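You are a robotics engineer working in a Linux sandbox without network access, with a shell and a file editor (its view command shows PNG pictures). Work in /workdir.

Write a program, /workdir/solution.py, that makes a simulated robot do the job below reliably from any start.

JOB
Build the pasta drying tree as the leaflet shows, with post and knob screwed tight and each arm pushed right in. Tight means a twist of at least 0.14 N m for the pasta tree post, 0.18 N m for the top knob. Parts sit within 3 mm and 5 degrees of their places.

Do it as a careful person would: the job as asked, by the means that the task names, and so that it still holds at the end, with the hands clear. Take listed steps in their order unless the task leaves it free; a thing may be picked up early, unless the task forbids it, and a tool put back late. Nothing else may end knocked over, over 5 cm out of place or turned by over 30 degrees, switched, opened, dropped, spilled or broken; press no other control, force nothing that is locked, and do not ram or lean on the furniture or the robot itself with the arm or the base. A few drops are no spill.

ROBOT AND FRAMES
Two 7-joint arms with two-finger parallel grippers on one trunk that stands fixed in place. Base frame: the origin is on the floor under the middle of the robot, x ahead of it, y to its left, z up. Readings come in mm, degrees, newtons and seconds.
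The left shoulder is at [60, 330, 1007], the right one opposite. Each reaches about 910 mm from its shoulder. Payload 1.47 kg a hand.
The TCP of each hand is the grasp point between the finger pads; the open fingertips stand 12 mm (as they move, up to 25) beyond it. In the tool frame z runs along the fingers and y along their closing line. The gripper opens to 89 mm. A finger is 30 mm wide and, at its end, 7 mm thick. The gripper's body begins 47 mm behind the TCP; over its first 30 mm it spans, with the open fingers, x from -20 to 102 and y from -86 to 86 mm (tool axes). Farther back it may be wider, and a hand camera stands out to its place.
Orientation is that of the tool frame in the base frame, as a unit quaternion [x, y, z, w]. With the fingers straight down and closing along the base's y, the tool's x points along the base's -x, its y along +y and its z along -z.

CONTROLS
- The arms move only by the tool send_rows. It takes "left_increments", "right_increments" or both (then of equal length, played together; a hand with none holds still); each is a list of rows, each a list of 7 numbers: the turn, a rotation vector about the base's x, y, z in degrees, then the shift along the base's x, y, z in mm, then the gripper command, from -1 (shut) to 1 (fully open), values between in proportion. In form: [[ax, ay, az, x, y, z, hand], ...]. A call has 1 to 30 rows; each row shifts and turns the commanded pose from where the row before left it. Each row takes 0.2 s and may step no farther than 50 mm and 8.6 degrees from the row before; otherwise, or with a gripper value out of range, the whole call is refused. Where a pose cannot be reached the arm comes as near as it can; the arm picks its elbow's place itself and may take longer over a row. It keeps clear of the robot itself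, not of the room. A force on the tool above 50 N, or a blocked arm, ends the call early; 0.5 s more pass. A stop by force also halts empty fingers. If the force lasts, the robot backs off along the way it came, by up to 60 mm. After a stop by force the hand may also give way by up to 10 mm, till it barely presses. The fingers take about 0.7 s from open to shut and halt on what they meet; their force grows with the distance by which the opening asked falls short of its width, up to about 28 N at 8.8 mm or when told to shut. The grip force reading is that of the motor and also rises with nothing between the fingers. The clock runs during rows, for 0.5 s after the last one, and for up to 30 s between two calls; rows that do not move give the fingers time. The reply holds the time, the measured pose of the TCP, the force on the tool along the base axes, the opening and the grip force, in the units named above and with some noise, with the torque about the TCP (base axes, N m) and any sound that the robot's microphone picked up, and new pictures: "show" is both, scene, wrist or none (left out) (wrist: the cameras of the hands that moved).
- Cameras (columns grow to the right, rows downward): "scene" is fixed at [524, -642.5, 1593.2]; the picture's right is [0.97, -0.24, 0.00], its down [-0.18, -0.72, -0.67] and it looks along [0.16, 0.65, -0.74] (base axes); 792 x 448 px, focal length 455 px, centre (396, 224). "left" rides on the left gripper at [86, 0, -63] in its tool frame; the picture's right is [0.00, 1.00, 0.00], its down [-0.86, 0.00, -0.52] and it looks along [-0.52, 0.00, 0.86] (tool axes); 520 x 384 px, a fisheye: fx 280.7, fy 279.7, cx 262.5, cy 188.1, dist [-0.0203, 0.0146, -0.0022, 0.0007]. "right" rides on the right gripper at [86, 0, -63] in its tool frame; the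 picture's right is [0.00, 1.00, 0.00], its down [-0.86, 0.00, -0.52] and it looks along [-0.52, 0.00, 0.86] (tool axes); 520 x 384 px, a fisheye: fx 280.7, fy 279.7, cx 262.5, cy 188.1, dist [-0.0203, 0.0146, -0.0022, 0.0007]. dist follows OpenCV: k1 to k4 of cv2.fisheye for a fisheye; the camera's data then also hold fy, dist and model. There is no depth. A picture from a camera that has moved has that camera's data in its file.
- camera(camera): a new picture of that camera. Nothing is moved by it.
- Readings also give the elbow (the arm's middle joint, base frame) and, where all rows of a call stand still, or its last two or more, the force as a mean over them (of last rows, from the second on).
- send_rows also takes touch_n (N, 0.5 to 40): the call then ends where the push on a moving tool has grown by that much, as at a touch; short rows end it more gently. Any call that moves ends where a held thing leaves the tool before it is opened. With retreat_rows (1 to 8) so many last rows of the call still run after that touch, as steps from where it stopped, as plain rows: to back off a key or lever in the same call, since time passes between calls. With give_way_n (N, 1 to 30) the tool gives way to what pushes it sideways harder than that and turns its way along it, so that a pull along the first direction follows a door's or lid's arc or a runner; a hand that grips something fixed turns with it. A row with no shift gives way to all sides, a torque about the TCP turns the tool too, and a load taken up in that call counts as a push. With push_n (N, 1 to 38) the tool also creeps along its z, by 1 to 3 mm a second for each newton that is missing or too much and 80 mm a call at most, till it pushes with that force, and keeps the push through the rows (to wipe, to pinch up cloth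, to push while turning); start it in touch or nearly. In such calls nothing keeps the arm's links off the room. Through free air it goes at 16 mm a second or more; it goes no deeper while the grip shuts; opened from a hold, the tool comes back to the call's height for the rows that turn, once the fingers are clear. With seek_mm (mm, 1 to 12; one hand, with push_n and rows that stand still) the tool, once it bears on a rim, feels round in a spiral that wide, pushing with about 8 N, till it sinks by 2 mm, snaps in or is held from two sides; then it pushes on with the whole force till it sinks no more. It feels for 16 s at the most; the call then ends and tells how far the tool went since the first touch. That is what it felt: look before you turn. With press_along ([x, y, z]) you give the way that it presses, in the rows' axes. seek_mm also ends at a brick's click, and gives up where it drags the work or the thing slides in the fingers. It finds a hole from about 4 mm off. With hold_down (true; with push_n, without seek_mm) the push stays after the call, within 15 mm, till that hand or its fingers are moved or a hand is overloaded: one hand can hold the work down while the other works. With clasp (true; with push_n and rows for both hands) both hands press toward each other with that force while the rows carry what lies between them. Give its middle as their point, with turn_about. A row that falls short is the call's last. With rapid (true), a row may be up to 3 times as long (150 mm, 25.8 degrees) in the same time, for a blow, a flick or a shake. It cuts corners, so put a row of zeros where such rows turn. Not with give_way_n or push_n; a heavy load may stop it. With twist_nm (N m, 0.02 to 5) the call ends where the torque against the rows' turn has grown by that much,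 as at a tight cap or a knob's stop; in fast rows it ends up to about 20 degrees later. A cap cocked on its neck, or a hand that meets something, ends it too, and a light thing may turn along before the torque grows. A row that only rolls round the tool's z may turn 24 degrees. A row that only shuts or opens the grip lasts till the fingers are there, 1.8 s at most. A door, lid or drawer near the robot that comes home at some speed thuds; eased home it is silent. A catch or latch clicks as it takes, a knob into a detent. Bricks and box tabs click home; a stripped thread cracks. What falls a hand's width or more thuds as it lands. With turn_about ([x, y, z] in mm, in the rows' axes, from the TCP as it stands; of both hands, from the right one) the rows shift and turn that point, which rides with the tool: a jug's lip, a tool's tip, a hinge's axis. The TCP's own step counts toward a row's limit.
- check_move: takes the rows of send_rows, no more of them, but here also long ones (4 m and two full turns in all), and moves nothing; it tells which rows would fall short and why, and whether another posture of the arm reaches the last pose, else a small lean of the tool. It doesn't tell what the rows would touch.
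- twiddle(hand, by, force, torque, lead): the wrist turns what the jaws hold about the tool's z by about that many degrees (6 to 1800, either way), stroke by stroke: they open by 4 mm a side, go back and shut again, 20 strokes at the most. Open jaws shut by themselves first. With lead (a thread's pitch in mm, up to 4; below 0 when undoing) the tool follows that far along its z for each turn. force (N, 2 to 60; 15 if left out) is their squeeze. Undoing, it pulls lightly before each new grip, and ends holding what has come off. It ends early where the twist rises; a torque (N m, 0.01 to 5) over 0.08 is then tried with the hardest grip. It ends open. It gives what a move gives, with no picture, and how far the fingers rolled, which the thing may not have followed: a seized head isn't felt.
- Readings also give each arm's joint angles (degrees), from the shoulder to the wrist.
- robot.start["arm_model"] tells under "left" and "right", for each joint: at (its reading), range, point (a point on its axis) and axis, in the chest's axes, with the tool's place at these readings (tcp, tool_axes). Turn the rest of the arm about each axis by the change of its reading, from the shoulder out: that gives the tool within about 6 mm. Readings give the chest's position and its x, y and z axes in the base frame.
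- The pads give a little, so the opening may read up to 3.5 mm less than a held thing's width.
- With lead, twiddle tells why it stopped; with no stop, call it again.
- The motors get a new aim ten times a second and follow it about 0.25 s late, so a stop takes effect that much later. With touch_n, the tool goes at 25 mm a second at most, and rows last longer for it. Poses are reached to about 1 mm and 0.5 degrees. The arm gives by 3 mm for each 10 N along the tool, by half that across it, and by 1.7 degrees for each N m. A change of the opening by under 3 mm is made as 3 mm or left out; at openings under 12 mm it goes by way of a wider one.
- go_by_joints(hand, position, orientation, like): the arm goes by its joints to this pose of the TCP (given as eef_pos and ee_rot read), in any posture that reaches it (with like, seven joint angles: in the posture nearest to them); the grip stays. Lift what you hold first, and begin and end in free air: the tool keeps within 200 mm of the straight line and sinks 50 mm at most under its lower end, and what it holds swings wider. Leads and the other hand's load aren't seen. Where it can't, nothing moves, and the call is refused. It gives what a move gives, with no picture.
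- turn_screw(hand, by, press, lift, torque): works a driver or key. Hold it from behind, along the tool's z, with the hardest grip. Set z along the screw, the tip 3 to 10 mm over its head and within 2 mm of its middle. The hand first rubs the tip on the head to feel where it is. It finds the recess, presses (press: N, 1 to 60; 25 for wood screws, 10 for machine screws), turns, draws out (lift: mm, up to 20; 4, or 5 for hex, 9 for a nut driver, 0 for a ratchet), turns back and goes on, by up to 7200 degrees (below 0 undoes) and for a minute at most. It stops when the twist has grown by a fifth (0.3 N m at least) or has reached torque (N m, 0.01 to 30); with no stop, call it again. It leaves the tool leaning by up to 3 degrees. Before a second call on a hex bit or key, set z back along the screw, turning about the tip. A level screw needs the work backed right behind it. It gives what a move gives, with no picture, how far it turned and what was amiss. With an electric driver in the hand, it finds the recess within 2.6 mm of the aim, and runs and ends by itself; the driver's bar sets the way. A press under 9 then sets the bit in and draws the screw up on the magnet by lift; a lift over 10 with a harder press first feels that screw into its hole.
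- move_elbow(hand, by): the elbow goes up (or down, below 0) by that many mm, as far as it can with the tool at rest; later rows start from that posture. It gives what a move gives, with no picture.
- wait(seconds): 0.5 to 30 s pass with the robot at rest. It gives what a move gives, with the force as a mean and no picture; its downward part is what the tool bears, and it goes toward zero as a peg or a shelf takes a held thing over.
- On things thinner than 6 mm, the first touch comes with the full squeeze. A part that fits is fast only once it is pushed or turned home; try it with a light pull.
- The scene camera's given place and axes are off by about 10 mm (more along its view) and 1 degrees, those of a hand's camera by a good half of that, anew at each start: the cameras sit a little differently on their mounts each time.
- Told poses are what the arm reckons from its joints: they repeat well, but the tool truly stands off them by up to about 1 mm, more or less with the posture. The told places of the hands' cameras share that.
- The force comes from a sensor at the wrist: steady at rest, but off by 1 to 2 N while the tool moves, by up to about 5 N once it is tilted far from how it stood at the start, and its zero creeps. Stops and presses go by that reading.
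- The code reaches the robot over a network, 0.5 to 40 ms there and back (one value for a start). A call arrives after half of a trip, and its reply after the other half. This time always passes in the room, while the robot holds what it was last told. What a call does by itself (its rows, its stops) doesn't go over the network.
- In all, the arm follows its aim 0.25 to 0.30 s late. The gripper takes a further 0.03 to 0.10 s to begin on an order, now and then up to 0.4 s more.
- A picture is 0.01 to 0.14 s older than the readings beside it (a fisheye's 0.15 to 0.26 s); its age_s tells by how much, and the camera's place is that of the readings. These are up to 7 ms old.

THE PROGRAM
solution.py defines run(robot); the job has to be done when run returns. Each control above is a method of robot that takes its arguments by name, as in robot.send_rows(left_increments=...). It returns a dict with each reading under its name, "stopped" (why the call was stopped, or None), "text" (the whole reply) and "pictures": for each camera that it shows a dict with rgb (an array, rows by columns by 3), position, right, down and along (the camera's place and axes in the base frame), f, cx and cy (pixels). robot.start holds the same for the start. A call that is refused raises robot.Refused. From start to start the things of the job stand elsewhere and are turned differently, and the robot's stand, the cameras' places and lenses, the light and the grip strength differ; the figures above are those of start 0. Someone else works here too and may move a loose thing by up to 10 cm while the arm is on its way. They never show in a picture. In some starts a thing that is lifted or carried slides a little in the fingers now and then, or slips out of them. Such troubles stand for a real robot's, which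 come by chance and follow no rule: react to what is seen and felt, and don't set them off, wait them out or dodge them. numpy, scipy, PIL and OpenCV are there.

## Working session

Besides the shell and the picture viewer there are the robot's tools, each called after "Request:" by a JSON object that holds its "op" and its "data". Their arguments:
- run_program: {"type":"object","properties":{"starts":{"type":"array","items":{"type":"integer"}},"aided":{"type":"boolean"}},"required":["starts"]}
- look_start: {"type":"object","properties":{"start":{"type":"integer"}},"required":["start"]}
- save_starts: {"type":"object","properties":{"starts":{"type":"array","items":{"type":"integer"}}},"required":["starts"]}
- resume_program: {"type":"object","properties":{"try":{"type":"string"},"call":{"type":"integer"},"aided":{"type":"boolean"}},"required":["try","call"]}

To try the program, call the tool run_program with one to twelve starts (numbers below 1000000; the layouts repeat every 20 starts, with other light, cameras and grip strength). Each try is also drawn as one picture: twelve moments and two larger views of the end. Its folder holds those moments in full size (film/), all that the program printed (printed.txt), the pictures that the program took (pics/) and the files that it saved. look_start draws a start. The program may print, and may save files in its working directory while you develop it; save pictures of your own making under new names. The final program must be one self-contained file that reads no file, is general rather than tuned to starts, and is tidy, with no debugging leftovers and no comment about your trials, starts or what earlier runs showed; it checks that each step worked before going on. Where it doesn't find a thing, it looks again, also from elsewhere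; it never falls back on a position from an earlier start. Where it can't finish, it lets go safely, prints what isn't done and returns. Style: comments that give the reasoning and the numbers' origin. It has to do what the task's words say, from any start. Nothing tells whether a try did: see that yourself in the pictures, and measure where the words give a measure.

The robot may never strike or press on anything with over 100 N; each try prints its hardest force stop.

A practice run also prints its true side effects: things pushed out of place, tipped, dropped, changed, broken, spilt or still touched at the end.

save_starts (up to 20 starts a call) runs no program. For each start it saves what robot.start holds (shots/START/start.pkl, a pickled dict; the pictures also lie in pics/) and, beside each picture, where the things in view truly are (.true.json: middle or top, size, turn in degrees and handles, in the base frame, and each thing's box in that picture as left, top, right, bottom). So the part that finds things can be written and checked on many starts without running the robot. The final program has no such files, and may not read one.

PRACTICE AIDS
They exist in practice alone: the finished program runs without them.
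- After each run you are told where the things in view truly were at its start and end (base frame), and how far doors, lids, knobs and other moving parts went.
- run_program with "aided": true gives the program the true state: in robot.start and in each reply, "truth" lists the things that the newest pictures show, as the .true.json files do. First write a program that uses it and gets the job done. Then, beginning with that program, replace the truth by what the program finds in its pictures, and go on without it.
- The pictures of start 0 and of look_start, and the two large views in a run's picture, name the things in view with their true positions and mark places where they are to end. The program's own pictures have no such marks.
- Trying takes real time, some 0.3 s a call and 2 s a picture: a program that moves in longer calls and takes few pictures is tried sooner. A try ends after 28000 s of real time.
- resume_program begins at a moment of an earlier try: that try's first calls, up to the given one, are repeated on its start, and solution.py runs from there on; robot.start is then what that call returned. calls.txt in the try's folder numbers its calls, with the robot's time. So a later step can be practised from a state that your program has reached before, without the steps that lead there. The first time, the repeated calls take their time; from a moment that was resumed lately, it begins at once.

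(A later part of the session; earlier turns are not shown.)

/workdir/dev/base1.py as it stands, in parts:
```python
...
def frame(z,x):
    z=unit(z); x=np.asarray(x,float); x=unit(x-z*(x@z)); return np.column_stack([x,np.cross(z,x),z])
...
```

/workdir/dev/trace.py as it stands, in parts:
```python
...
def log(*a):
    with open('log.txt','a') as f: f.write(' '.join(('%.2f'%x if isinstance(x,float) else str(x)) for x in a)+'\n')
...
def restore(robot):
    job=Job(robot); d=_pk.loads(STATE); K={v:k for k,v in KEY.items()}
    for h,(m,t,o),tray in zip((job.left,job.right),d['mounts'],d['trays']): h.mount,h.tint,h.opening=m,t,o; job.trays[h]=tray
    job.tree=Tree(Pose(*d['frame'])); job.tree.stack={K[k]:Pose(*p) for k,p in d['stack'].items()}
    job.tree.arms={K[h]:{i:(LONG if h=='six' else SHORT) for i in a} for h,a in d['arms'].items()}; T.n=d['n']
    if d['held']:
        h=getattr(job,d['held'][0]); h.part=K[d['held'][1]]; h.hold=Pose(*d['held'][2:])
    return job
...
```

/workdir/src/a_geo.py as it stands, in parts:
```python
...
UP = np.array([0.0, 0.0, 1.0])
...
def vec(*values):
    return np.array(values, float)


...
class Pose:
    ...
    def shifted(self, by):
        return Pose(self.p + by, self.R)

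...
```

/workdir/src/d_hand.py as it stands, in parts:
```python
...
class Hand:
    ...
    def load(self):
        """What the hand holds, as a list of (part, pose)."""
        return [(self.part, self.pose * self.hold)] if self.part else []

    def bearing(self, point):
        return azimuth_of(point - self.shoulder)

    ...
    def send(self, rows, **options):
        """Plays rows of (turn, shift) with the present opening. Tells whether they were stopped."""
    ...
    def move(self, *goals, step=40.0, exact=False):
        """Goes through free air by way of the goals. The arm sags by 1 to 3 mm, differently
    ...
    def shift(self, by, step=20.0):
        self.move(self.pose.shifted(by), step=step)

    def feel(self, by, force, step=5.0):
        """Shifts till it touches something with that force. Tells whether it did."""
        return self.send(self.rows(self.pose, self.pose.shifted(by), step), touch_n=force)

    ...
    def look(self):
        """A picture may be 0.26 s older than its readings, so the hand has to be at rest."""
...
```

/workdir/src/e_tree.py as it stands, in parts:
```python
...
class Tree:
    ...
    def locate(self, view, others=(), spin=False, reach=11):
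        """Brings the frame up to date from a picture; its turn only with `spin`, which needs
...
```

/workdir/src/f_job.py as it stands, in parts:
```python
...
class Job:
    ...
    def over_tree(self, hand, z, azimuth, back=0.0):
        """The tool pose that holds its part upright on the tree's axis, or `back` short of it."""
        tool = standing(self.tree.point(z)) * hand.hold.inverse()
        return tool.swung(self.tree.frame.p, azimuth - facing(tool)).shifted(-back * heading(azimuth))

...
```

```bash
cd /workdir; cat src/f_job.py
```

```text
# ---------------------------------------------------------------- grasps

HIGH = 1085.0       # at this height the fingers pass over the finished tree
HOVER = 55.0        # from this far over a grasp they pass over whatever lies in the trays
CAMERA = vec(86, 0, -63)


def aimed_at(target, azimuth, tilt, distance):
    """The tool pose whose camera has the target in the middle of its picture."""
    R = lean(azimuth, tilt)
    return Pose(target - R @ (distance * vec(-0.52, 0, 0.86) + CAMERA), R)


def grasps(hand, part, pose):
    """The tool poses and openings that take a resting part so that it can be fitted, best first.
    The TCP lies over the part's middle so that the fingertips keep 2 mm off the tray."""
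    ahead = hand.bearing(pose.p)
    if part is POST:        # fingers down, so that the post stands upright in a level hand
        azimuth = azimuth_of(pose.axis)
        return [(Pose(pose(vec(0, 0, -30)) + 8 * UP, lean(azimuth, 0)), 48)]
    if part in (LONG, SHORT):
        azimuth = ahead + wrap(azimuth_of(pose.axis) - ahead, 180)
        return [(Pose(pose.p + 13.5 * UP, lean(azimuth, 45)), 24)]
    if part.sides:          # across a pair of faces
        period = 360 / part.sides
        first = ahead + wrap(pose.yaw + 90 - ahead, period)
        azimuths = first + period * vec(0, 1, -1, 2, -2)
    else:
        azimuths = ahead + vec(0, 20, -20, 40, -40, 60, -60, 80, -80)
    rise = {SPACER: 12, KNOB: 15}.get(part, 16)
    return [(Pose(pose.p + rise * UP, lean(azimuth, 40)), part.width + spare)
            for spare in (24, 12) for azimuth in sorted(azimuths, key=lambda a: abs(a - ahead))]


def centred(hold, part):
    """A part's pose in the tool frame once the fingers have drawn it to their middle."""
    R = hold.R
    if part.length > 100:       # along the pads, pointing forward
        axis = unit(hold.axis * [1, 0, 1]) * np.sign(hold.axis[0])
        R = np.column_stack([np.cross([0, -1, 0], axis), [0, -1, 0], axis])
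    if part.sides:
        R = R @ turn(UP, wrap(azimuth_of(R[1]), 360 / part.sides))
    return Pose(hold.p * [1, 0, 1], R)


# ---------------------------------------------------------------- the job

class Job:
    def __init__(self, robot):
        readings = dict(robot.start)
        self.left, self.right = (Hand(robot, side, readings) for side in (LEFT, RIGHT))
        self.tree = None
        self.trays = {}

    # ---- getting about

    def park(self, hand):
        """Out of the other hand's way, beside the shoulder."""
        spot = Pose([540, 480 * hand.sign, HIGH], lean(0, 31))
        if norm(hand.pose.p - spot.p) > 20:
            self.rise(hand)
            hand.move(spot)

    def call(self, hand):
        self.park(self.right if hand is self.left else self.left)
        return hand

    def rise(self, hand, z=HIGH):
        """Straight up, or towards the shoulder where the arm's reach asks for it."""
        tool = hand.pose
        if tool.p[2] < z - 10:
            hand.move(hand.within_reach(Pose(at_height(tool.p, z), tool.R)), step=30)

    def calibrate(self, hand):
        for y in (120, 0, 240, -120):
            hand.move(Pose([560, y * hand.sign, 1060], lean(0, 31)))
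            view = hand.look()
            hand.tint = table_tint(view)
            view = View(view.picture, view.tool, view.gap, hand.mount, hand.tint)
            for foot in guesses(view, FOOT, resting_poses(FOOT)[0], 1, ()):
                if colour_share(view, FOOT, foot) < 0.6:
                    continue
                views = [view]
                # The foot falls in another part of each picture: azimuth, tilt, distance, aim.
                for azimuth, tilt, distance, aside in ((-35, 50, 300, (0, 70)), (0, 20, 260, (-40, 0)),
                                                       (35, 45, 300, (0, -70)), (0, 45, 230, (20, 0))):
                    azimuth += hand.bearing(foot.p)
                    target = standing(foot.p, azimuth)(vec(*aside, 28))
                    hand.move(aimed_at(target, azimuth, tilt, distance))
                    views.append(hand.look())
                mount, foot, score = calibrate(views, foot)
                if score > 0.3:     # lower if the foot was moved between the pictures
                    hand.mount = mount
                    return foot
        raise Setback("the foot wasn't found")

    def get_ready(self):
        for hand in (self.left, self.right):
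            hand.take_posture(Pose([560, 280 * hand.sign, 1060], lean(0, 31)))
        for hand in (self.right, self.left):
            foot = self.calibrate(self.call(hand))
        self.tree = Tree(foot)
        # The trays lie to the two sides of the foot.
        self.trays = {hand: foot.p + vec(0, 310 * hand.sign, 0) for hand in (self.left, self.right)}

    # ---- picking up

    def survey(self, hand, part):
        """Looks over the hand's tray, then round it, till such a part is seen. Returns their
        poses, nearest to the tree first, and the other loose parts."""
        kinds = (POST, LONG) if hand is self.left else (HEX, SQUARE, SPACER, KNOB, SHORT)
        for dx, dy in ((0, 0), (-70, -130), (70, 110), (70, -130), (-70, 110)):
            spot = self.trays[hand] + vec(dx - 96, dy * hand.sign, 0)
            self.rise(hand)
            hand.move(Pose(at_height(spot, 1070), lean(0, 22)))
            view, built = hand.look(), self.tree.things()
            loose = [(kind, pose) for kind in kinds if self.missing(kind)
                     for pose in find(view, kind, self.missing(kind), built)]
            poses = [pose for kind, pose in loose if kind is part]
            if poses:
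                return sorted(poses, key=lambda p: norm((p.p - self.tree.frame.p)[:2])), loose
        raise Setback(f"no {part.name} was found")

    def missing(self, part):
        if part in (LONG, SHORT):
            hub = HEX if part is LONG else SQUARE
            return hub.sides - len(self.tree.arms[hub])
        return int(part not in self.tree.stack)

    def choose_grasp(self, hand, part, pose, neighbours, spoilt):
        """The first grasp in reach that keeps the hand clear of everything else."""
        points = surface(neighbours + self.tree.things())
        for tool, opening in grasps(hand, part, pose):
            path = [tool.shifted(UP * z) for z in (0, 20, HOVER)]
            if (all(hand.reaches(p) and clearance(p, opening, points) > 2 for p in path)
                    and not any(norm(tool.p - s.p) < 5 and norm(turn_between(s.R, tool.R)) < 5
                                for s in spoilt)):
                return tool, opening
        return None

    def pick(self, hand, part):
        spoilt = []
        for _ in range(8):
            poses, loose = self.survey(hand, part)
            for pose in poses:
                neighbours = [thing for thing in loose if thing[1] is not pose]
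                if self.choose_grasp(hand, part, pose, neighbours, spoilt):
                    if self.take(hand, part, pose, neighbours, spoilt):
                        return
                    break
        raise Setback(f"the {part.name} couldn't be picked up")

    def take(self, hand, part, pose, neighbours, spoilt):
        """Someone may move the part meanwhile, so it is looked at again from just above and
        from between the fingers. Tells whether it is in the hand."""
        tool, hand.opening = self.choose_grasp(hand, part, pose, neighbours, spoilt)
        hand.move(hand.within_reach(Pose(at_height(tool.p, 1000), lean(facing(tool), 40))),
                  tool.shifted(HOVER * UP))
        pose, score = refit(hand.look(), part, pose)
        grasp = score and self.choose_grasp(hand, part, pose, neighbours, spoilt)
        if not grasp:
            return False
        tool, hand.opening = grasp
        hand.move(tool.shifted(HOVER * UP), exact=True)
        if hand.feel(-HOVER * UP, 4):
            spoilt.append(tool)
        else:
            hand.move(tool, exact=True)
            seen, score = refit(hand.look(), part, pose)
            if score and norm(seen.p - pose.p) < 3:
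                hold = centred(hand.pose.inverse() * seen, part)
                if hand.shut_on(part.width):
                    hand.part, hand.hold = part, hold
                    hand.shift(HOVER * UP, step=12)
                    return True
                hand.open(grasp[1])
        hand.shift(HOVER * UP)
        return False

    def check_hold(self, hand, view):
        """A part may slide between the pads or turn about their closing line. One picture tells
        that to about 2.5 mm and degrees, so smaller changes are taken as none."""
        tool = view.tool
        freedom = shifts(2, tool.R[:, 0], tool.R[:, 2])
        if hand.part is not KNOB:       # too round to show a tilt
            freedom += turns(2, tool.R[:, 1])
        pose, score = fit([view], hand.part, tool * hand.hold, freedom, 11)
        hold = tool.inverse() * pose
        if score > 0.6 and (norm(hold.p - hand.hold.p) > 3.5
                            or norm(turn_between(hold.R, hand.hold.R)) > 2.5):
            hand.hold = hold

    def sight_tree(self, hand, spin=False):
        """Looks at the tree, and at what the hand holds, from where the hand is."""
        view = hand.look()
        if hand.part:
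            self.check_hold(hand, view)
        if not self.tree.locate(view, hand.load, spin):
            raise Setback("the tree isn't where it was")
        return view

    # ---- the stack

    def over_tree(self, hand, z, azimuth, back=0.0):
        """The tool pose that holds its part upright on the tree's axis, or `back` short of it."""
        tool = standing(self.tree.point(z)) * hand.hold.inverse()
        return tool.swung(self.tree.frame.p, azimuth - facing(tool)).shifted(-back * heading(azimuth))

    def lower(self, hand, z):
        """Lowers the part till it rests, which has to be at about that height."""
        def left():
            return hand.load[0][1].p[2] - z

        for _ in range(2):
            if left() > 8 and hand.feel((5 - left()) * UP, 4):
                continue
            hand.feel(-(left() + 4) * UP, 4, step=1.5)
            if left() < 2.5:
                return
        raise Setback(f"the {hand.part.name} didn't go on")

    def inspect(self, hand, part):
        """Looks at a part of the stack from 45 degrees above. Returns by how much it stands
        over its final height, or None if it isn't there."""
        tree = self.tree
        spot = tree.point(TREE_Z[HEX if part is POST else min(part, SPACER, key=TREE_Z.get)])
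        self.rise(hand)
        hand.move(aimed_at(spot, hand.bearing(spot), 70, 230))
        view = self.sight_tree(hand, spin=True)
        pose, score = tree.measure(view, part, SLIDE + RISE + (SPIN if part.sides else []))
        if score < 0.5:
            return None
        if part is SQUARE:
            tree.add(part, pose.yaw)
        return pose.p[2] - TREE_Z[part]

    def set_post(self):
        hand = self.call(self.left)
        self.pick(hand, POST)
        azimuth = hand.bearing(self.tree.frame.p)
        hand.move(Pose(at_height(hand.pose.p - vec(40, 0, 0), 930), lean(facing(hand.pose), 20)),
                  step=25)
        hand.move(self.over_tree(hand, 945, azimuth, back=110), step=25)
        self.sight_tree(hand)
        hand.move(self.over_tree(hand, 945, azimuth), self.over_tree(hand, 917, azimuth),
                  step=20, exact=True)
        self.lower(hand, TREE_Z[POST] + 5)
        hand.open(60)
        self.tree.add(POST, above=5)
        hand.shift(-70 * heading(azimuth))
        self.inspect(hand, POST)

    def thread(self, part):
        """Puts a hub, the spacer or the knob on the post."""
        hand = self.call(self.right)
        self.pick(hand, part)
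        z = TREE_Z[POST] + 130 - part.low + 8       # the post's stud ends 130 over its middle
        azimuth = hand.bearing(self.tree.frame.p)
        if part is SQUARE:      # two of its faces lie along two of the six-sided hub's
            yaw = (self.over_tree(hand, z, azimuth) * hand.hold).yaw
            azimuth += wrap(self.tree.pose_of(HEX).yaw - yaw, 30)
        stand_off = self.over_tree(hand, z, azimuth, back=70)
        self.rise(hand, stand_off.p[2] + 10)
        hand.move(stand_off, step=30)
        self.sight_tree(hand)
        hand.move(self.over_tree(hand, z, azimuth), step=20, exact=True)
        above = 6 if part is KNOB else 0
        self.lower(hand, TREE_Z[part] + above)
        yaw = hand.load[0][1].yaw
        hand.open(part.width + 20)
        self.tree.add(part, yaw, above)
        self.inspect(hand, part)

    def stroke(self, hand, width, degrees, step, twist):
        """Grips, turns clockwise and lets go. Tells whether the twist grew by that much.
        The arm keeps to the axis only within 2 mm, which is 3 N and nearly tips the tree;
        2.5 mm of downward press, about 10 N, keeps the foot flat and in its place."""
        if not hand.shut_on(width):
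            raise Setback("the fingers missed what they were to turn")
        hand.send([vec(0, 0, 0, 0, 0, -2.5)])
        stopped = hand.swing(self.tree.frame.p, -degrees, step, twist_nm=twist)
        hand.send([vec(0, 0, 0, 0, 0, 2.5)])
        hand.open(width + 14)
        return stopped

    def screw(self, part, turns_needed, twist):
        """Turns the post or the knob clockwise, stroke by stroke, till it takes that twist."""
        z, width = (1000, 16) if part is POST else (TREE_Z[KNOB] + 15, KNOB.width)

        def at(azimuth, height):
            return Pose(self.tree.point(height), lean(azimuth, 35))

        def span(hand):
            ahead = hand.bearing(self.tree.frame.p)
            return [ahead + a for a in range(-60, 61, 4) if hand.reaches(at(ahead + a, z + 6))]

        hand = self.call(max((self.right, self.left), key=lambda h: len(span(h))))
        start, sweep = span(hand)[-1], np.ptp(span(hand))
        middle = start - sweep / 2
        self.rise(hand)
        hand.opening = width + 20
        hand.move(at(middle, HIGH).shifted(-60 * heading(middle)))
        self.sight_tree(hand)
        hand.move(at(middle, HIGH), at(middle, z + 6), step=20)
        turned = 0.0
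        for count in range(int(360 * (turns_needed + 3) / sweep)):
            above = max(0.0, 1 - turned / 360 / turns_needed) * (5 if part is POST else 6)
            self.tree.add(part, above=above)
            hand.move(at(start, z + above), exact=True)
            stopped = self.stroke(hand, width, sweep, 8.0, 0.12)
            turned += wrap(start - facing(hand.pose) - 90) + 90
            if stopped or count % 3 == 0:
                hand.move(at(middle, z + above))
                self.sight_tree(hand)
            if stopped:
                hand.move(at(middle, z + above), exact=True)
                if self.stroke(hand, width, sweep / 2, 1.0, twist):
                    self.tree.add(part)
                    self.inspect(hand, part)
                    return
        raise Setback(f"the {part.name} didn't get tight")

    # ---- the arms

    def push_in(self, hand, hub, hole):
        """Feels the held arm into the hole. It slides in freely from within about 1 mm, more from
        above, where it can dip between the pads. The tree stands no more than 4 N."""
        tree, part, face = self.tree, hand.part, hub.width / 2
        way = heading(tree.hole_azimuth(hub, hole))
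        side = np.cross(UP, way)

        def tip():
            return (tree.pose_of(hub).p - hand.load[0][1].p) @ way - part.length / 2

        for aside, above in ((0, 1.2), (0, 2.6), (0, 0), (1.3, 1.5), (-1.3, 1.5), (0, 4), (0, -1.4),
                             (1.3, 3.5), (-1.3, 3.5), (1.3, 0), (-1.3, 0), (2.5, 1.5), (-2.5, 1.5)):
            start = tree.arm_pose(hub, hole, part, face + 4).shifted(aside * side + above * UP)
            hand.move(start * hand.hold.inverse(), step=10, exact=True)
            for _ in range(3):
                hand.feel(way * (tip() - SEAT + 4), 3, step=1.5)
                if not SEAT + 2 < tip() < face - 4:     # else it is in the hole and rubs
                    break
            if tip() < SEAT + 2:
                return
            hand.shift(-way * (face + 4 - tip()), step=5)
        raise Setback(f"a {part.name} didn't go in")

    def add_arm(self, hand, hub, part):
        tree, period = self.tree, 360 / hub.sides
        self.pick(self.call(hand), part)
        # The hand works within one period of holes about its shoulder's direction.
        azimuth = hand.bearing(tree.frame.p) + period / 2
        free = [hole for hole in range(hub.sides) if hole not in tree.arms[hub]]
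        hole = min(free, key=lambda h: abs(wrap(tree.hole_azimuth(hub, h) - azimuth + period / 2 - 8)))

        def tool(tip, above=0.0):
            return tree.arm_pose(hub, hole, part, tip).shifted(above * UP) * hand.hold.inverse()

        self.rise(hand, tool(95, 45).p[2] + 10)
        hand.move(tool(95, 45), tool(hub.width / 2 + 15), step=30)
        self.sight_tree(hand, spin=True)
        self.push_in(hand, hub, hole)
        tree.arms[hub][hole] = part
        free.remove(hole)
        if free:        # the arm serves as a handle to bring the next hole round
            by = min((tree.hole_azimuth(hub, h) - azimuth + 10) % 360 - 10 for h in free)
            hand.swing(tree.frame.p, -by - 3, step=4)
            tree.frame = tree.frame.swung(tree.frame.p, -by)
            hand.feel(heading(facing(hand.pose)) * 5, 3, step=1)
        hand.open(24)
        tool, way = hand.pose, heading(facing(hand.pose))
        hand.move(tool.shifted(40 * UP),
                  Pose(tool.p + 60 * UP - way * (part.length / 2), lean(facing(tool), 55)))
        view = self.sight_tree(hand, spin=True)

    def build(self):
        self.get_ready()
        self.set_post()
        self.screw(POST, 4, 0.16)
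        for part in (HEX, SPACER, SQUARE, KNOB):
            self.thread(part)
        self.screw(KNOB, 6, 0.25)
        for _ in range(6):
            self.add_arm(self.left, HEX, LONG)
        for _ in range(4):
            self.add_arm(self.right, SQUARE, SHORT)
        for hand in (self.left, self.right):
            self.park(hand)


def run(robot):
    try:
        Job(robot).build()
    except Setback as trouble:
        print("Not finished:", trouble)
```

```bash
cd /workdir; cat dev/trace.py dev/mk.sh dev/res.py dev/st.sh dev/tl.sh dev/show.py dev/vlib.py
```

```text
# ================================================================ DEV TRACE
import pickle as _pk, sys as _sys, time as _time, traceback as _tb
np.set_printoptions(precision=1, suppress=True, linewidth=220)
KEY={FOOT:'foot',POST:'post',HEX:'six',SQUARE:'square',SPACER:'spacer',KNOB:'knob',LONG:'long',SHORT:'short'}
class T: n=0; truth=None; calls=0; job=None; last=None
def log(*a):
    with open('log.txt','a') as f: f.write(' '.join(('%.2f'%x if isinstance(x,float) else str(x)) for x in a)+'\n')
def _who(skip=('send','move','shift','feel','swing','open','shut_on','look','_send','_look','_move','w','left')):
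    f=_sys._getframe(1); inner=''
    while f.f_code.co_name in skip: 
        if f.f_code.co_name[0]!='_' and f.f_code.co_name!='send': inner=f.f_code.co_name
        f=f.f_back
    return '%s.%s'%(f.f_code.co_name,inner)
def _true(part,p):
    c=[x for x in (T.truth or []) if KEY[part] in x['name']]
    return min(c,key=lambda x:norm(p-x['centre'])) if c else None
_send0=Hand.send
def _send(s,rows,**o):
    try: return _send0(s,rows,**o)
    finally:
        r=s.readings; w=_who()
        if not w.endswith('.look'):
            log('  ',w,s.side[0],'t%d'%r['time'],s.pose.p,'az%.1f'%wrap(facing(s.pose)),'F',s.reading('ft_force'),'Tz%.2f'%s.reading('torque')[2],'g%.1f'%s.gap,'J',*np.int32(s.reading('joint angles')),('STOP '+r['stopped'][:60]) if r.get('stopped') else '', *[l for l in r['text'].split('\n') if 'sound' in l or 'hear' in l or 'short' in l])
Hand.send=_send
_cam=None
_look0=Hand.look
def _look(s):
    v=_look0(s); T.n+=1; w=_who(('look','_look','sight_tree','w')).split('.')[0]
    v.name='%03d_%s'%(T.n,w); v.truth=T.truth
    tr=T.job.tree
    st=None if tr is None else dict(frame=(tr.frame.p,tr.frame.R),stack={KEY[k]:(p.p,p.R) for k,p in tr.stack.items()},arms={KEY[h]:list(a) for h,a in tr.arms.items()})
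    _pk.dump(dict(pic=v.picture,last={k:x for k,x in s.readings.items() if k not in('pictures',)},truth=T.truth,mount=s.mount,tint=s.tint,side=s.side,tree=st,held=(KEY[s.part],s.hold.p,s.hold.R) if s.part else None),open(v.name+'.pkl','wb'))
    log('LOOK',v.name,'t%d'%s.readings['time'],'call',T.calls)
    if s.part:
        p=s.load[0][1]; x=_true(s.part,p.p)
        if x: log('   held-true',p.p-x['centre'],'ztop',x['foot_top_z'],'tilt',x['tilt'],'yaw',x['yaw'])
    on=[x for x in T.truth or [] if x['centre'][2]>800 or 'foot' in x['name']]
    ax=[x for x in on if 'post' in x['name'] and x['tilt'] is not None]
    if on and w not in('take','survey','calibrate'):
        c=vec(*ax[0]['centre']) if ax else None
        log('   TRUE',*[('%s r%.1f z%d y%d;'%(x['name'][:1].upper(),norm((vec(*x['centre'])-c)[:2]),x['centre'][2],x['yaw']) if 'drying' in x['name'] and c is not None else '%s %s y%d t%d;'%(x['name'].replace('pasta tree ','')[:4],np.int32(x['centre']),x['yaw'],x['tilt'])) for x in on])
    return v
Hand.look=_look
_refit0=refit
def refit(view,part,pose,others=(),*a,**k):
    p,s=_refit0(view,part,pose,others,*a,**k)
    if _sys._getframe(1).f_code.co_name not in('find','<listcomp>'):
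        x=_true(part,p.p); log('   refit',part.name,'s',s,'moved',p.p-pose.p,'err',x and p.p-x['centre'])
    return p,s
_find0=find
def find(view,part,*a,**k):
    F=_find0(view,part,*a,**k)
    e=[norm(p.p-_true(part,p.p)['centre']) if _true(part,p.p) else -1 for p in F]
    log('   find',part.name,len(F),np.array(e)); return F
_cal0=calibrate
def calibrate(views,foot):
    r=_cal0(views,foot); x=_true(FOOT,foot.p); log('   CAL',np.round(r[0],2).tolist(),r[1].p,'s',r[2],x and x['centre']); return r
_loc0=Tree.locate
def _loc(s,view,*a,**k):
    f=s.frame; r=_loc0(s,view,*a,**k); x=_true(POST if POST in s.stack else FOOT,f.p); h=_true(HEX,f.p)
    log('   locate',r,'by',(s.frame.p-f.p)[:2],'%.1f'%wrap(s.frame.yaw-f.yaw),'err',x and (s.frame.p-x['centre'])[:2],HEX in s.stack and h and '%.1f'%wrap(s.pose_of(HEX).yaw-h['yaw'],30),'s',agreement(view,s.shape(s.stack),s.frame,s.arm_things()+list(a[0] if a else ()))); return r
Tree.locate=_loc
_fit0=fit
def fit(views,part,pose,*a,**k):
    p,s=_fit0(views,part,pose,*a,**k); w=_sys._getframe(1).f_code.co_name
    if w=='check_hold': log('   hold',part.name,'d',p.p-pose.p,'pitch %.1f'%(turn_between(pose.R,p.R)@views[0].tool.R[:,1]),'s',s)
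    if w=='measure':
        x=_true(part,p.p); log('   measure',part.name,'d',p.p-pose.p,'%.1f'%wrap(p.yaw-pose.yaw),'err',x and p.p-x['centre'],'s',s)
    return p,s
_mv0=Hand.move
def _move(s,*goals,**k):
    tr=T.job.tree
    if tr is not None and len(tr.stack)>1:
        P=surface(tr.things()); path=[s.pose,*goals]; c=[]
        for a,b in zip(path,path[1:]):
            t=np.r_[b.p-a.p,turn_between(a.R,b.R)]
            c+=[clearance(a.nudged(t*u),max(s.opening,s.gap),P) for u in np.linspace(0,1,8)]
        if min(c)<min(c[0],c[-1],15)-1: log('   NEAR',_who(),np.array(c))
    if not all(s.reaches(g) for g in goals): log('   FAR',_who(),goals[-1].p)
    return _mv0(s,*goals,**k)
Hand.move=_move
_si=Setback.__init__
def _setback(s,*a): log('SETBACK',*a); _si(s,*a)
Setback.__init__=_setback
def _step(name):
    f=getattr(Job,name)
    def w(s,*a,**k):
        log('== STEP',name,*[getattr(x,'name',getattr(x,'side',x)) for x in a],'call',T.calls,'t',s.left.readings['time'])
        if s.tree is not None:
            tr=s.tree
            _pk.dump(dict(mounts=[(h.mount,h.tint,h.opening) for h in (s.left,s.right)],trays=[s.trays[h] for h in (s.left,s.right)],frame=(tr.frame.p,tr.frame.R),stack={KEY[k]:(p.p,p.R) for k,p in tr.stack.items()},arms={KEY[h]:list(a) for h,a in tr.arms.items()},n=T.n),open('state_%04d.pk'%T.calls,'wb'))
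        return f(s,*a,**k)
    setattr(Job,name,w)
for _n in ('get_ready','set_post','thread','screw','add_arm'): _step(_n)
class _Robot:
    def __init__(s,r): s._r=r; s.start=r.start; s.Refused=r.Refused
    def __getattr__(s,n):
        f=getattr(s._r,n)
        def g(**k):
            T.calls+=1; r=f(**k)
            if n=='camera':
                t=r.get('truth'); T.truth=t.get('things',t) if isinstance(t,dict) else t
            return r
        return g
_ji=Job.__init__
def _jinit(s,r): _ji(s,r); T.job=s
Job.__init__=_jinit
def restore(robot):
    job=Job(robot); d=_pk.loads(STATE); K={v:k for k,v in KEY.items()}
    for h,(m,t,o),tray in zip((job.left,job.right),d['mounts'],d['trays']): h.mount,h.tint,h.opening=m,t,o; job.trays[h]=tray
    job.tree=Tree(Pose(*d['frame'])); job.tree.stack={K[k]:Pose(*p) for k,p in d['stack'].items()}
    job.tree.arms={K[h]:{i:(LONG if h=='six' else SHORT) for i in a} for h,a in d['arms'].items()}; T.n=d['n']
    if d['held']:
        h=getattr(job,d['held'][0]); h.part=K[d['held'][1]]; h.hold=Pose(*d['held'][2:])
    return job
_run0=run
def run(robot):
    t=_time.process_time()
    try: (experiment if 'experiment' in globals() else _run0)(_Robot(robot))
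    except Exception: log(_tb.format_exc()); print(_tb.format_exc()[-400:])
    log('END cpu',_time.process_time()-t,'calls',T.calls)
#!/bin/sh
# mk.sh final | dev [experiment file]
cd /workdir
if [ "$1" = final ]; then cat src/*.py > solution.py; else cat src/*.py dev/trace.py $2 > solution.py; fi
python -m py_compile solution.py && wc -l solution.py
# res.py run look-number experiment.py : dev build that resumes with the program's state at that look (or state call number: sNNN)
import sys,glob,pickle,subprocess
run,n,exp=sys.argv[1:4]
S=sorted(glob.glob(f'runs/{run}/state_*.pk'))
if n[0]=='s':
    d=pickle.load(open(f'runs/{run}/state_%04d.pk'%int(n[1:]),'rb')); d['held']=None
else:
    d=pickle.load(open(S[0],'rb')); l=pickle.load(open(glob.glob(f'runs/{run}/{n}_*.pkl')[0],'rb'))
    d.update(l['tree']); d['held']=l['held'] and (l['side'],*l['held']); d['n']=int(n)
    d['mounts']=[(m,t,0 if l['held'] and l['side']==h else l['last'][h+'_finger_gap']) for (m,t,o),h in zip(d['mounts'],('left','right'))]
    print([x.strip() for x in open(f'runs/{run}/log.txt') if x.startswith('LOOK '+n)])
open('/tmp/exp.py','w').write('STATE=%r\n'%pickle.dumps(d)+open(exp).read())
subprocess.run(['dev/mk.sh','dev','/tmp/exp.py'])
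#!/bin/sh
# st.sh run step-number : the log of one step
awk -v n=$2 '/== STEP/{c++} c==n' /workdir/runs/$1/log.txt
#!/bin/sh
# tl.sh run lines : the end of a log, short
grep -vE "take.move" /workdir/runs/$1/log.txt | tail -$2 | sed 's/stopped in row/row/; s/ (.* hand): the force on the tool changed/ touch/' | cut -c1-${3:-160}
# show.py cols scale run/num ... : saved looks with the program's model drawn in
exec(open('dev/vlib.py').read())
ims=[]
for f in sys.argv[3:]:
    v=load2('runs/'+f); th=(v.tree.things() if v.tree else [])+v.load
    ims.append(draw(v,th,float(sys.argv[2]),th))
sheet(ims,int(sys.argv[1]))
import pickle,glob,sys,time
for _f in ('a_geo','b_parts','c_view'): exec(open('/workdir/src/%s.py'%_f).read())
np.set_printoptions(precision=2,suppress=True,linewidth=200)
TINT={}
def load(f,mount=np.zeros(6),tint=None):
    d=pickle.load(open(f,'rb')); l=d['last']
    h=min(('left','right'),key=lambda h:norm(np.array(l[h+'_eef_pos'])-d['pic']['position']))
    if isinstance(mount,dict): mount=mount[h]
    if tint is None:
        k=f.rsplit('/',1)[0]+'/c%s0.pkl'%h[0]
        if k not in TINT: TINT[k]=table_tint(load(k,mount,0))
        tint=TINT[k]
    v=View(d['pic'],Pose(l[h+'_eef_pos'],Rotation.from_quat(l[h+'_ee_rot']).as_matrix()),l[h+'_finger_gap'],mount,tint); v.truth=d['truth']; v.hand=h; v.name=f; return v
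def true(v,n): return [x for x in v.truth if n in x['name']]
RUNS=sorted(glob.glob('runs/01[67]_start*'),key=lambda s:int(s.split('start')[1]))
MOUNTS=pickle.load(open('dev/mounts.pkl','rb'))
KEY={FOOT:'foot',POST:'post',HEX:'six',SQUARE:'square',SPACER:'spacer',KNOB:'knob',LONG:'long',SHORT:'short'}
def draw(v,things,sc=2,others=(),text=''):
    hidden=v.blind
    im=cv2.resize(v.rgb[...,::-1],None,fx=sc,fy=sc,interpolation=cv2.INTER_CUBIC)
    cs,_=cv2.findContours(cv2.resize(np.uint8(hidden),None,fx=sc,fy=sc),cv2.RETR_LIST,cv2.CHAIN_APPROX_NONE); cv2.drawContours(im,cs,-1,(255,0,255),1)
    for part,pose in things:
        P,W=v.contour(part,pose,[o for o in others if o[1] is not pose])
        if len(P)==0: continue
        px,n,s=v.edges(P,W,2); q=v.project(P); ok=(np.linalg.norm(px-q,axis=1)<0.9)&(s>WEAK_EDGE)
        for p,o in zip(q,ok): cv2.circle(im,tuple(np.int32(np.round((p+.5)*sc-.5))),1 if sc>2 else 0,(0,255,0) if o else (0,0,255),-1)
    cv2.putText(im,v.name[5:-4]+' '+text,(4,16),0,0.55,(0,255,255),1)
    return im
def sheet(ims,cols,out='v/a.png'):
    h,w=ims[0].shape[:2]; M=np.zeros((h*-(-len(ims)//cols),w*cols,3),np.uint8)
    for k,i in enumerate(ims): M[k//cols*h:k//cols*h+h,k%cols*w:k%cols*w+w]=i
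    cv2.imwrite(out,M)
for _f in ('d_hand','e_tree'): exec(open('/workdir/src/%s.py'%_f).read())
PART={v:k for k,v in KEY.items()}
def load2(f):
    f=glob.glob(f+'*.pkl')[0] if not f.endswith('.pkl') else f
    d=pickle.load(open(f,'rb')); l=d['last']; h=d['side']
    v=View(d['pic'],Pose(l[h+'_eef_pos'],Rotation.from_quat(l[h+'_ee_rot']).as_matrix()),l[h+'_finger_gap'],d['mount'],d['tint']); v.truth=d['truth']; v.name=f; v.side=h; v.last=l
    v.tree=None
    if d['tree']:
        t=d['tree']; v.tree=Tree(Pose(*t['frame'])); v.tree.stack={PART[k]:Pose(*p) for k,p in t['stack'].items()}
        v.tree.arms={PART[h]:{i:(LONG if h=='six' else SHORT) for i in a} for h,a in t['arms'].items()}
    v.load=[(PART[d['held'][0]],v.tool*Pose(*d['held'][1:]))] if d['held'] else []
    return v
```

```bash
cd /workdir; ls runs | tail -8; dev/tl.sh 020_start6 40 190; for s in 1 2 5; do echo; echo == $s; dev/tl.sh 020_start$s 12 190; done
```

```text
017_start9
018_start0
018_start1
019_start0
020_start1
020_start2
020_start5
020_start6
   refit spacer s 0.92 moved [0.2 0.1 0. ] err [-0.5 -0.1  0.3]
   take.feel r t438 [ 845.9 -265.   778.5] az4.8 F [ 0.1 -0.8  0.1] Tz0.07 g51.5 J 159 -67 -143 69 -74 19 44 
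LOOK 034_take t440 call 305
   refit spacer s 0.99 moved [-0.3  0.3  0. ] err [-0.8  0.2  0.3]
   take.shut_on r t442 [ 846.6 -265.8  778.3] az4.7 F [ 0.2 -0.7  0.2] Tz0.07 g27.6 J 159 -67 -143 69 -75 19 45 
   take.shift r t443 [ 846.7 -265.7  833.1] az4.6 F [ 0.1 -0.6 -0.3] Tz0.05 g27.6 J 156 -62 -138 72 -71 23 41 
   rise.move r t445 [ 846.9 -264.7 1079.8] az4.7 F [ 0.4 -0.6 -0.5] Tz0.06 g27.6 J 154 -50 -120 59 -55 51 22 
   thread.move r t448 [ 664.9 -113.9 1070.7] az19.5 F [ 0.2 -0.9  0.1] Tz0.08 g27.6 J 128 -26 -99 106 -48 34 32 
LOOK 035_thread t449 call 311
   held-true [ 0.  -0.1 -0.4] ztop [1036.0, 1082.0] tilt 0 yaw -76.00
   TRUE foot [731 -89 761] y-89 t0; six- [731 -89 931] y-70 t0; spac [ 665 -114 1059] y-76 t0; post [731 -89 898] y-103 t0;
   hold spacer d [-0.  -0.   0.8] pitch -0.2 s 0.85
   locate True by [-0.2 -0.1] 0.0 err [-0.3 -0.6] -0.1 s 0.79
   thread.move r t450 [ 730.8  -89.2 1070.8] az19.9 F [ 0.1 -1.  -0.1] Tz0.08 g27.6 J 149 -37 -113 87 -54 41 30 
   lower.feel r t454 [730.7 -89.  984.3] az20.1 F [ 0.1 -1.1  0.4] Tz0.09 g27.6 J 152 -40 -121 94 -62 31 38 
   lower.feel r t456 [730.9 -89.  978.4] az19.9 F [ 0.3 -1.1  0.9] Tz0.08 g27.6 J 152 -40 -122 94 -63 30 38 STOP row 7 touch
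   thread.open r t457 [730.9 -89.  978.2] az19.9 F [ 0.3 -0.7  0.2] Tz0.09 g47.1 J 152 -40 -122 94 -63 30 38 
   rise.move r t459 [ 730.7  -89.2 1085. ] az20.0 F [ 0.3 -1.  -0.4] Tz0.07 g47.1 J 150 -37 -112 86 -53 43 29 
   inspect.move r t461 [ 622.6 -128.7 1043.9] az19.6 F [ 0.4 -1.   0.1] Tz0.14 g47.1 J 109 -13 -90 120 -157 12 145 
LOOK 036_inspect t461 call 319
   TRUE foot [731 -89 761] y-89 t0; six- [731 -90 931] y-70 t0; spac [731 -89 967] y-75 t0; post [731 -89 898] y-103 t0;
   locate True by [ 0.1 -0. ] 0.4 err [-0.1 -0.6] 0.4 s 0.89
   measure spacer d [ 0.4  0.7 -0.2] 0.0 err [ 0.3  0.1 -0.7] s 0.93
== STEP thread square hub call 319 t 461.80
   rise.move r t462 [ 622.8 -129.1 1085.5] az19.6 F [ 0.5 -1.   0.3] Tz0.15 g47.1 J 99 -12 -80 117 -146 6 134 
   survey.move r t465 [ 636.2 -398.6 1070.6] az-0.2 F [ 0.1 -0.4  0.1] Tz0.02 g47.6 J 12 52 -73 43 -116 -88 150 
LOOK 037_survey t467 call 324
   find square hub 1 [0.9]
   find knob 1 [0.6]
   find short arm 4 [0.5 0.7 0.6 0.4]
LOOK 038_take t471 call 327
   refit square hub s 1.00 moved [0.  0.2 0. ] err [-0.5 -0.4  0. ]
   take.feel r t477 [ 751.1 -265.9  773. ] az0.2 F [ 0.2 -0.6  0.2] Tz0.07 g78.4 J 32 62 -52 84 -85 -31 117 
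LOOK 039_take t480 call 335
   refit square hub s 0.86 moved [0.4 0.1 0. ] err [-0.1 -0.3  0. ]
   take.shut_on r t481 [ 751.3 -265.1  773.2] az0.3 F [ 0.2 -0.8  0.2] Tz0.07 g54.1 J 32 62 -52 83 -86 -32 119 
   take.shift r t483 [ 751.5 -264.7  828.8] az0.3 F [ 0.1 -0.6 -0.1] Tz0.05 g54.1 J 34 60 -58 78 -97 -37 132 
   rise.move r t485 [ 749.8 -265.  1036.9] az0.6 F [ 0.6 -0.5 -1. ] Tz0.04 g54.1 J 16 62 -75 23 -108 -69 171  right hand out of reach, approached as far as the arm can: row 8 (row 8: the arm
SETBACK the right hand fell short of its aim
END cpu 5.74 calls 338

== 1
LOOK 038_thread t561 call 362
   held-true [ 0.2 -0.   0.8] ztop [1036.0, 1081.0] tilt 1 yaw -72.00
   TRUE foot [723  62 761] y-99 t0; six- [723  62 931] y-59 t0; spac [ 663   26 1058] y-72 t1; post [723  62 898] y-93 t0;
   hold spacer d [-3.1 -1.9 -2. ] pitch -8.6 s 0.99
   locate True by [-0.3  0.1] 0.0 err [ 0.6 -0.5] -0.3 s 0.73
   thread.move r t562 [ 725.1   62.4 1072.7] az30.1 F [-2.6  0.3  1.7] Tz-0.18 g27.2 J 50 32 -24 81 25 21 -15 
   thread.move r t563 [ 725.1   62.6 1073.8] az30.6 F [-2.7  0.6  1.4] Tz-0.22 g27.2 J 49 31 -24 81 26 22 -16 
   thread.move r t564 [ 725.    62.4 1072.8] az30.7 F [-2.7  0.6  1.6] Tz-0.22 g27.2 J 49 31 -23 81 26 21 -17 
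   lower.feel r t565 [ 724.6   62.  1062.3] az30.7 F [-3.5  0.5  1.1] Tz-0.24 g27.2 J 48 32 -22 82 27 19 -17 STOP row 4 touch
   lower.feel r t566 [ 724.5   61.8 1062.1] az30.7 F [-2.4  0.2  0.8] Tz-0.17 g27.2 J 48 32 -22 82 26 20 -17 STOP row 2 touch
SETBACK the spacer didn't go on
END cpu 5.17 calls 367

== 2
   rise.move r t307 [ 595.3 -164.7 1075.5] az-0.4 F [-0.4  0.1 -1. ] Tz-0.03 g55.9 J -19 -10 37 124 -13 27 30 
   thread.move r t309 [ 629.8    3.2 1065.4] az30.2 F [-0.2  0.2 -1.1] Tz-0.01 g55.9 J -13 14 46 105 -21 25 14 
LOOK 026_thread t310 call 224
   held-true [ 0.4 -0.8  0.7] ztop [1035.0, 1062.0] tilt 0 yaw -60.00
   TRUE foot [689  38 761] y-93 t0; six- [ 629    3 1048] y-60 t0; post [689  38 898] y-102 t0;
   hold six-sided hub d [-0.4 -0.3  0. ] pitch -2.4 s 0.63
   locate True by [-0.  -0.3] 0.0 err [ 0.7 -0.3] False s 0.95
   thread.move r t312 [ 689.7   37.5 1064.9] az30.6 F [-0.1 -0.1 -1.3] Tz0.01 g55.9 J -1 28 39 85 -31 33 17 
   lower.feel r t317 [689.7  38.4 956.2] az30.6 F [-0.2 -0.6 -0.2] Tz0.03 g55.9 J 3 33 30 93 -39 19 26 STOP row 23 (right hand): the force on the tool change
   lower.feel r t318 [689.6  38.3 954.7] az30.6 F [-1.1 -0.5 -1.9] Tz0.00 g55.9 J 4 34 30 94 -39 18 26 STOP row 1 touch
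SETBACK the six-sided hub didn't go on
END cpu 3.65 calls 227

== 5
   set_post.move l t79 [616.5 240.8 929.5] az0.8 F [ 0.  0. -1.] Tz0.01 g25.5 J -25 10 36 120 -17 33 23 
   set_post.move l t83 [543.4  84.9 912.9] az-26.9 F [ 0.4  0.5 -0.8] Tz-0.08 g25.5 J 71 59 -47 141 12 -90 40 
LOOK 014_set_post t83 call 68
   held-true [ 0.6 -0.3 -0.2] ztop [815.0, 1075.0] tilt 1 yaw -114.00
   TRUE foot [648  33 761] y-95 t0; post [550  82 945] y-114 t1;
   hold post d [ 5.3 -2.7 -3.8] pitch 0.1 s 0.40
   locate True by [0.1 0.5] 0.0 err [0.5 0.8] False s 0.98
   set_post.move l t86 [641.7  37.7 884.5] az-26.8 F [ 0.2  0.3 -0.8] Tz-0.04 g25.5 J 63 69 -46 116 12 -76 40 
   lower.feel l t87 [641.2  37.1 877.6] az-26.8 F [0.  0.3 0. ] Tz-0.07 g25.5 J 63 70 -45 115 13 -77 40 STOP row 2 touch 
   lower.feel l t88 [641.   37.1 876.9] az-26.8 F [-0.4 -0.1 -0.8] Tz-0.07 g25.5 J 63 70 -45 115 13 -77 40 STOP row 4 touch 
SETBACK the post didn't go on
END cpu 1.99 calls 71
```

```bash
cd /workdir; cat dev/kin.py; cat dev/reach.py | head -30
```

```text
import numpy as np
from scipy.spatial.transform import Rotation as Rot
def rodr(a,t):
    K=np.array([[0,-a[2],a[1]],[a[2],0,-a[0]],[-a[1],a[0],0]]); return np.eye(3)+np.sin(t)*K+(1-np.cos(t))*K@K
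class Kin:
    def __init__(s,start,h):
        m=start['arm_model'][h]; s.at=np.array(m['at']); s.rng=np.array(m['range'])
        c=np.array(start['chest position']); s.P=np.array(m['point'])+c; s.A=np.array(m['axis']); s.A/=np.linalg.norm(s.A,axis=1)[:,None]
        s.tcp=np.array(m['tcp'])+c; s.R=Rot.from_matrix(np.array(m['tool_axes']).T).as_matrix()
    def fk(s,q):
        R=np.eye(3);t=np.zeros(3);P=[];A=[]
        for i in range(7):
            p=R@s.P[i]+t;a=R@s.A[i];P.append(p);A.append(a)
            Q=rodr(a,np.radians(q[i]-s.at[i])); R=Q@R; t=Q@(t-p)+p
        return R@s.tcp+t,R@s.R,np.array(P),np.array(A)
    def ik(s,p,R,q0,it=100,margin=3):
        q=np.array(q0,float)
        for _ in range(it):
            x,Q,P,A=s.fk(q)
            e=np.r_[p-x,200*Rot.from_matrix(R@Q.T).as_rotvec()]
            if np.linalg.norm(e)<0.05: break
            J=np.vstack([np.cross(A,x-P).T,200*A.T])
            dq=np.degrees(J.T@np.linalg.solve(J@J.T+100*np.eye(6),e)); dq*=min(1,15/np.abs(dq).max())
            q=np.clip(q+dq,s.rng[:,0]+margin,s.rng[:,1]-margin)
        return q,np.linalg.norm(e)
import sys,pickle,json,glob,numpy as np
sys.path.insert(0,'dev')
from kin import Kin
exec(open('dev/base1.py').read().split('class Bot')[0].replace('def print','def _print'))
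def truth(s):
    out={}
    for f in glob.glob(f'shots/{s}/pics/*scene.true.json')+glob.glob(f'shots/{s}/pics/*t.true.json'):
        for t in json.load(open(f))['things']:
            out.setdefault(t['name'],{})[tuple(t['centre'])]=t
    return {k:list(v.values()) for k,v in out.items()}
if __name__=='__main__':
  for s in range(20):
    st=pickle.load(open(f'shots/{s}/start.pkl','rb')); T=truth(s)
    K={h:Kin(st,h) for h in('left','right')}
    sh={'left':V(60,330),'right':V(60,-330)}
    f=np.array(T['pasta tree foot'][0]['centre'])
    def ok(h,p,R):
        q,e=K[h].ik(p,R,[0,0,0,110,0,70,0] if h=='left' else [20,0,0,110,0,70,0]); return e<0.1
    line=f'{s:2d} foot {f[:2]} post {T["pasta tree post"][0]["centre"][:2]} hex {T["six-sided hub"][0]["centre"][:2] if "six-sided hub" in T else None} '
    for h in K:
        d=f[:2]-sh[h]; az=np.degrees(np.arctan2(d[1],d[0])); line+=f' | {h[0]} d {np.linalg.norm(d):.0f} az {az:.0f}'
        for t in (20,30,40):
            amp=max([a for a in range(0,91,10) if ok(h,V(*f[:2],1047),lean(az+a,t)) and ok(h,V(*f[:2],1047),lean(az-a,t))] or [-1])
            line+=f' {t}:{amp}'
        if h=='right': line+=f' hub {ok(h,V(*f[:2],1070),lean(az,40))}'
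    print(line, st['chest position'])
```

View /workdir/start0/pics/000_scene.png

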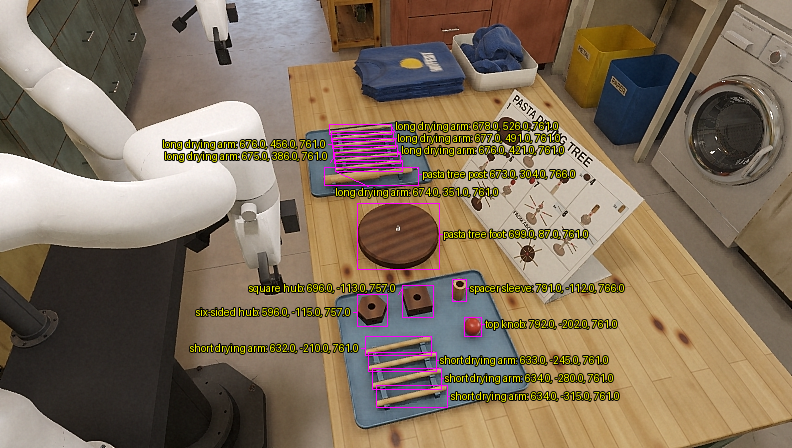

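```bash
cd /workdir; grep -E "STEP|move" runs/020_start6/log.txt | grep -vE "take" | sed -E 's/ F \[.*\] Tz[^ ]* g[^ ]*//' | awk 'NR<=26 || /thread|survey|STEP|inspect|park/' | cut -c1-130 | head -70
```

```text
== STEP get_ready call 0 t 0.00
   rise.move l t8 [ 559.4  280.2 1084.6] az-0.1 J 28 -18 -19 127 -16 40 17 
   park.move l t9 [ 541.  480. 1085.] az-0.1 J 25 -22 -40 125 -7 41 -12 
   calibrate.move r t11 [ 559.9 -120.  1060.3] az-0.2 J 40 -7 -13 120 -23 41 41 
   calibrate.move r t14 [646.8  -0.1 947.1] az-15.5 J 51 26 -16 100 -58 37 97 
   calibrate.move r t17 [ 682.  -110.7  935.2] az19.4 J 9 25 11 96 -8 38 5 
   calibrate.move r t20 [ 734.  -208.3  955.5] az54.6 J -33 34 45 97 23 30 -72 
   calibrate.move r t23 [ 679.1 -112.1  887.1] az19.2 J 18 26 7 118 35 -10 -33 
   rise.move r t26 [ 679.3 -112.2 1085.4] az19.2 J 50 8 -32 109 10 19 -7 
   park.move r t29 [ 540.1 -480.1 1085.2] az0.3 J 33 -25 -47 125 -14 42 -8 
   calibrate.move l t31 [ 560.3  119.3 1059.8] az0.1 J 29 -7 -2 120 -21 40 39 
   calibrate.move l t35 [755.   38.5 946.9] az-66.4 J 4 41 15 78 48 38 -85 
   calibrate.move l t38 [690.6 -58.7 936. ] az-31.8 J 42 43 -16 67 15 50 -7 
   calibrate.move l t41 [ 647.3 -159.6  955.2] az3.3 J 76 52 -47 73 0 36 55 
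   calibrate.move l t43 [688.7 -56.1 888.2] az-31.3 J 30 37 0 99 -4 -2 4 
== STEP set_post call 39 t 45.10
   rise.move l t47 [ 688.2  -56.7 1084.7] az-31.5 J 28 22 4 88 -3 23 2 
   survey.move l t49 [ 636.1  217.9 1070.8] az-0.2 J 19 4 -6 102 -4 52 14 
   refit post s 0.72 moved [-0.9 -0.   0. ] err [-1.2  0.3  0. ]
   refit post s 0.94 moved [ 1.6 -0.1  0. ] err [0.4 0.2 0. ]
   set_post.move l t68 [670.8 166.6 929.7] az1.9 J 20 20 -4 103 -7 37 23 
   set_post.move l t71 [632.9 -27.1 913.7] az-31.9 J 63 61 -40 113 8 -73 33 
   set_post.move l t74 [723.8 -84.5 885.7] az-32.5 J 53 76 -38 80 9 -57 32 
   set_post.move l t75 [724.7 -85.3 886.4] az-31.9 J 53 76 -38 80 10 -56 32 
   set_post.move l t76 [724.7 -85.3 886.1] az-32.0 J 54 76 -40 80 10 -56 33 
   rise.move l t83 [ 665.1  -47.1 1084.9] az-31.9 J 66 40 -48 111 -6 -53 33 
   inspect.move l t84 [ 633.8  -28.7 1008.9] az-31.7 J 68 30 -48 121 -22 -38 36 
== STEP screw post 4 0.16 call 72 t 85.60
   park.move l t90 [ 539.2  479.1 1086.3] az-0.3 J 49 -35 -57 124 -32 47 4 
   inspect.move r t380 [ 621.6 -127.8 1010.8] az19.9 J -2 11 24 140 5 -41 -8 
== STEP thread six-sided hub call 260 t 382.30
   survey.move r t386 [ 636.1 -400.7 1071. ] az0.2 J 41 4 -51 103 9 51 -13 
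   thread.move r t405 [ 665.1 -113.9 1065.1] az19.9 J 63 9 -45 110 15 23 -11 
   thread.move r t409 [ 731.8  -89.4 1064.5] az19.9 J 51 24 -37 90 27 31 -17 
   thread.move r t410 [ 729.5  -90.  1065.5] az19.4 J 52 24 -38 91 26 30 -16 
   thread.move r t411 [ 730.4  -89.5 1064.9] az20.0 J 51 24 -38 91 27 30 -17 
   inspect.move r t423 [ 622.  -128.4 1008.9] az19.8 J 1 11 19 140 3 -41 -5 
== STEP thread spacer call 291 t 424.00
   survey.move r t427 [ 636.9 -400.2 1070.5] az-0.2 J 97 -16 -97 103 -19 53 5 
   thread.move r t448 [ 664.9 -113.9 1070.7] az19.5 J 128 -26 -99 106 -48 34 32 
   thread.move r t450 [ 730.8  -89.2 1070.8] az19.9 J 149 -37 -113 87 -54 41 30 
   inspect.move r t461 [ 622.6 -128.7 1043.9] az19.6 J 109 -13 -90 120 -157 12 145 
== STEP thread square hub call 319 t 461.80
   survey.move r t465 [ 636.2 -398.6 1070.6] az-0.2 J 12 52 -73 43 -116 -88 150 
```

```bash
cd /workdir; grep -E "stroke" runs/020_start1/log.txt | tail -12 | cut -c1-150
cat > dev/e17.py <<'E'
def experiment(robot):
    j=restore(robot); h=j.left; az=h.bearing(j.tree.frame.p)
    j.tree.locate(h.look(),h.load)
    for off in ((0,0),(1.5,0),(-1.5,0),(0,1.5),(0,-1.5),(2.5,-2)):
        h.move(j.over_tree(h,945,az),j.over_tree(h,917,az).shifted(vec(*off,0)),step=20,exact=True)
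        h.feel(-18*UP,3,step=1.5)
        log('AT',off,h.load[0][1].p)
        if h.load[0][1].p[2]>905.5:
            h.send([np.zeros(6)]*2,push_n=8,seek_mm=4,press_along=[0,0,-1]); log(h.readings['text'][:500])
            log('AFTER',h.load[0][1].p)
        h.look()
        h.shift(20*UP,step=5)
E
python dev/res.py 020_start5 014 dev/e17.py
```

```text
   stroke. l t462 [ 723.5   62.4 1002.5] az-81.9 F [-0.2 -1.3 -2.7] Tz0.04 g15.7 J -7 44 35 63 8 62 -69 
   stroke.open l t464 [ 723.5   62.4 1003.4] az-81.9 F [-0.4 -1.1 -0.3] Tz0.05 g30.0 J -7 44 35 63 8 62 -68 
   stroke.shut_on l t469 [ 723.2   62.1 1003. ] az38.0 F [0.8 0.3 1.2] Tz-0.04 g16.0 J 42 41 -19 62 -21 64 74 
   stroke. l t470 [ 723.3   62.  1003. ] az38.0 F [0.1 0.8 4.6] Tz-0.05 g16.0 J 42 41 -19 62 -21 64 74 
   stroke.swing l t472 [ 723.1   62.1 1002.8] az-20.7 F [0.  0.5 0.9] Tz-0.06 g15.7 J 17 25 5 92 -6 27 6 STOP stopped in row 8 (left hand): the torque
   stroke. l t473 [ 723.1   62.  1002.8] az-20.5 F [ 0.3  0.  -2.4] Tz-0.02 g15.7 J 17 25 5 92 -6 27 6 
   stroke.open l t474 [ 723.5   62.2 1005.4] az-20.5 F [-0.3  0.1  0.4] Tz0.00 g30.0 J 17 25 6 92 -6 27 6 
   stroke.shut_on l t478 [ 723.5   62.1 1002.2] az-22.1 F [-0.5  0.1  0.5] Tz0.04 g15.7 J 16 25 7 92 -5 27 3 
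   stroke. l t478 [ 723.5   62.1 1002.2] az-22.0 F [-0.8  0.1  3. ] Tz0.04 g15.7 J 15 25 7 92 -5 27 3 
   stroke.swing l t483 [ 723.4   62.1 1002.1] az-35.6 F [ 0.2 -0.2  1.4] Tz-0.04 g15.7 J 6 26 17 91 2 29 -18 STOP stopped in row 14 (left hand): the t
   stroke. l t484 [ 723.5   62.1 1002.1] az-35.4 F [ 0.2 -0.3 -2.5] Tz-0.03 g15.7 J 6 26 17 91 2 29 -18 
   stroke.open l t485 [ 723.8   61.9 1004.9] az-34.9 F [-0.4 -0.3  0.2] Tz0.04 g29.7 J 6 26 17 90 2 29 -17 
1289 solution.py
['LOOK 014_set_post t83 call 68']
```

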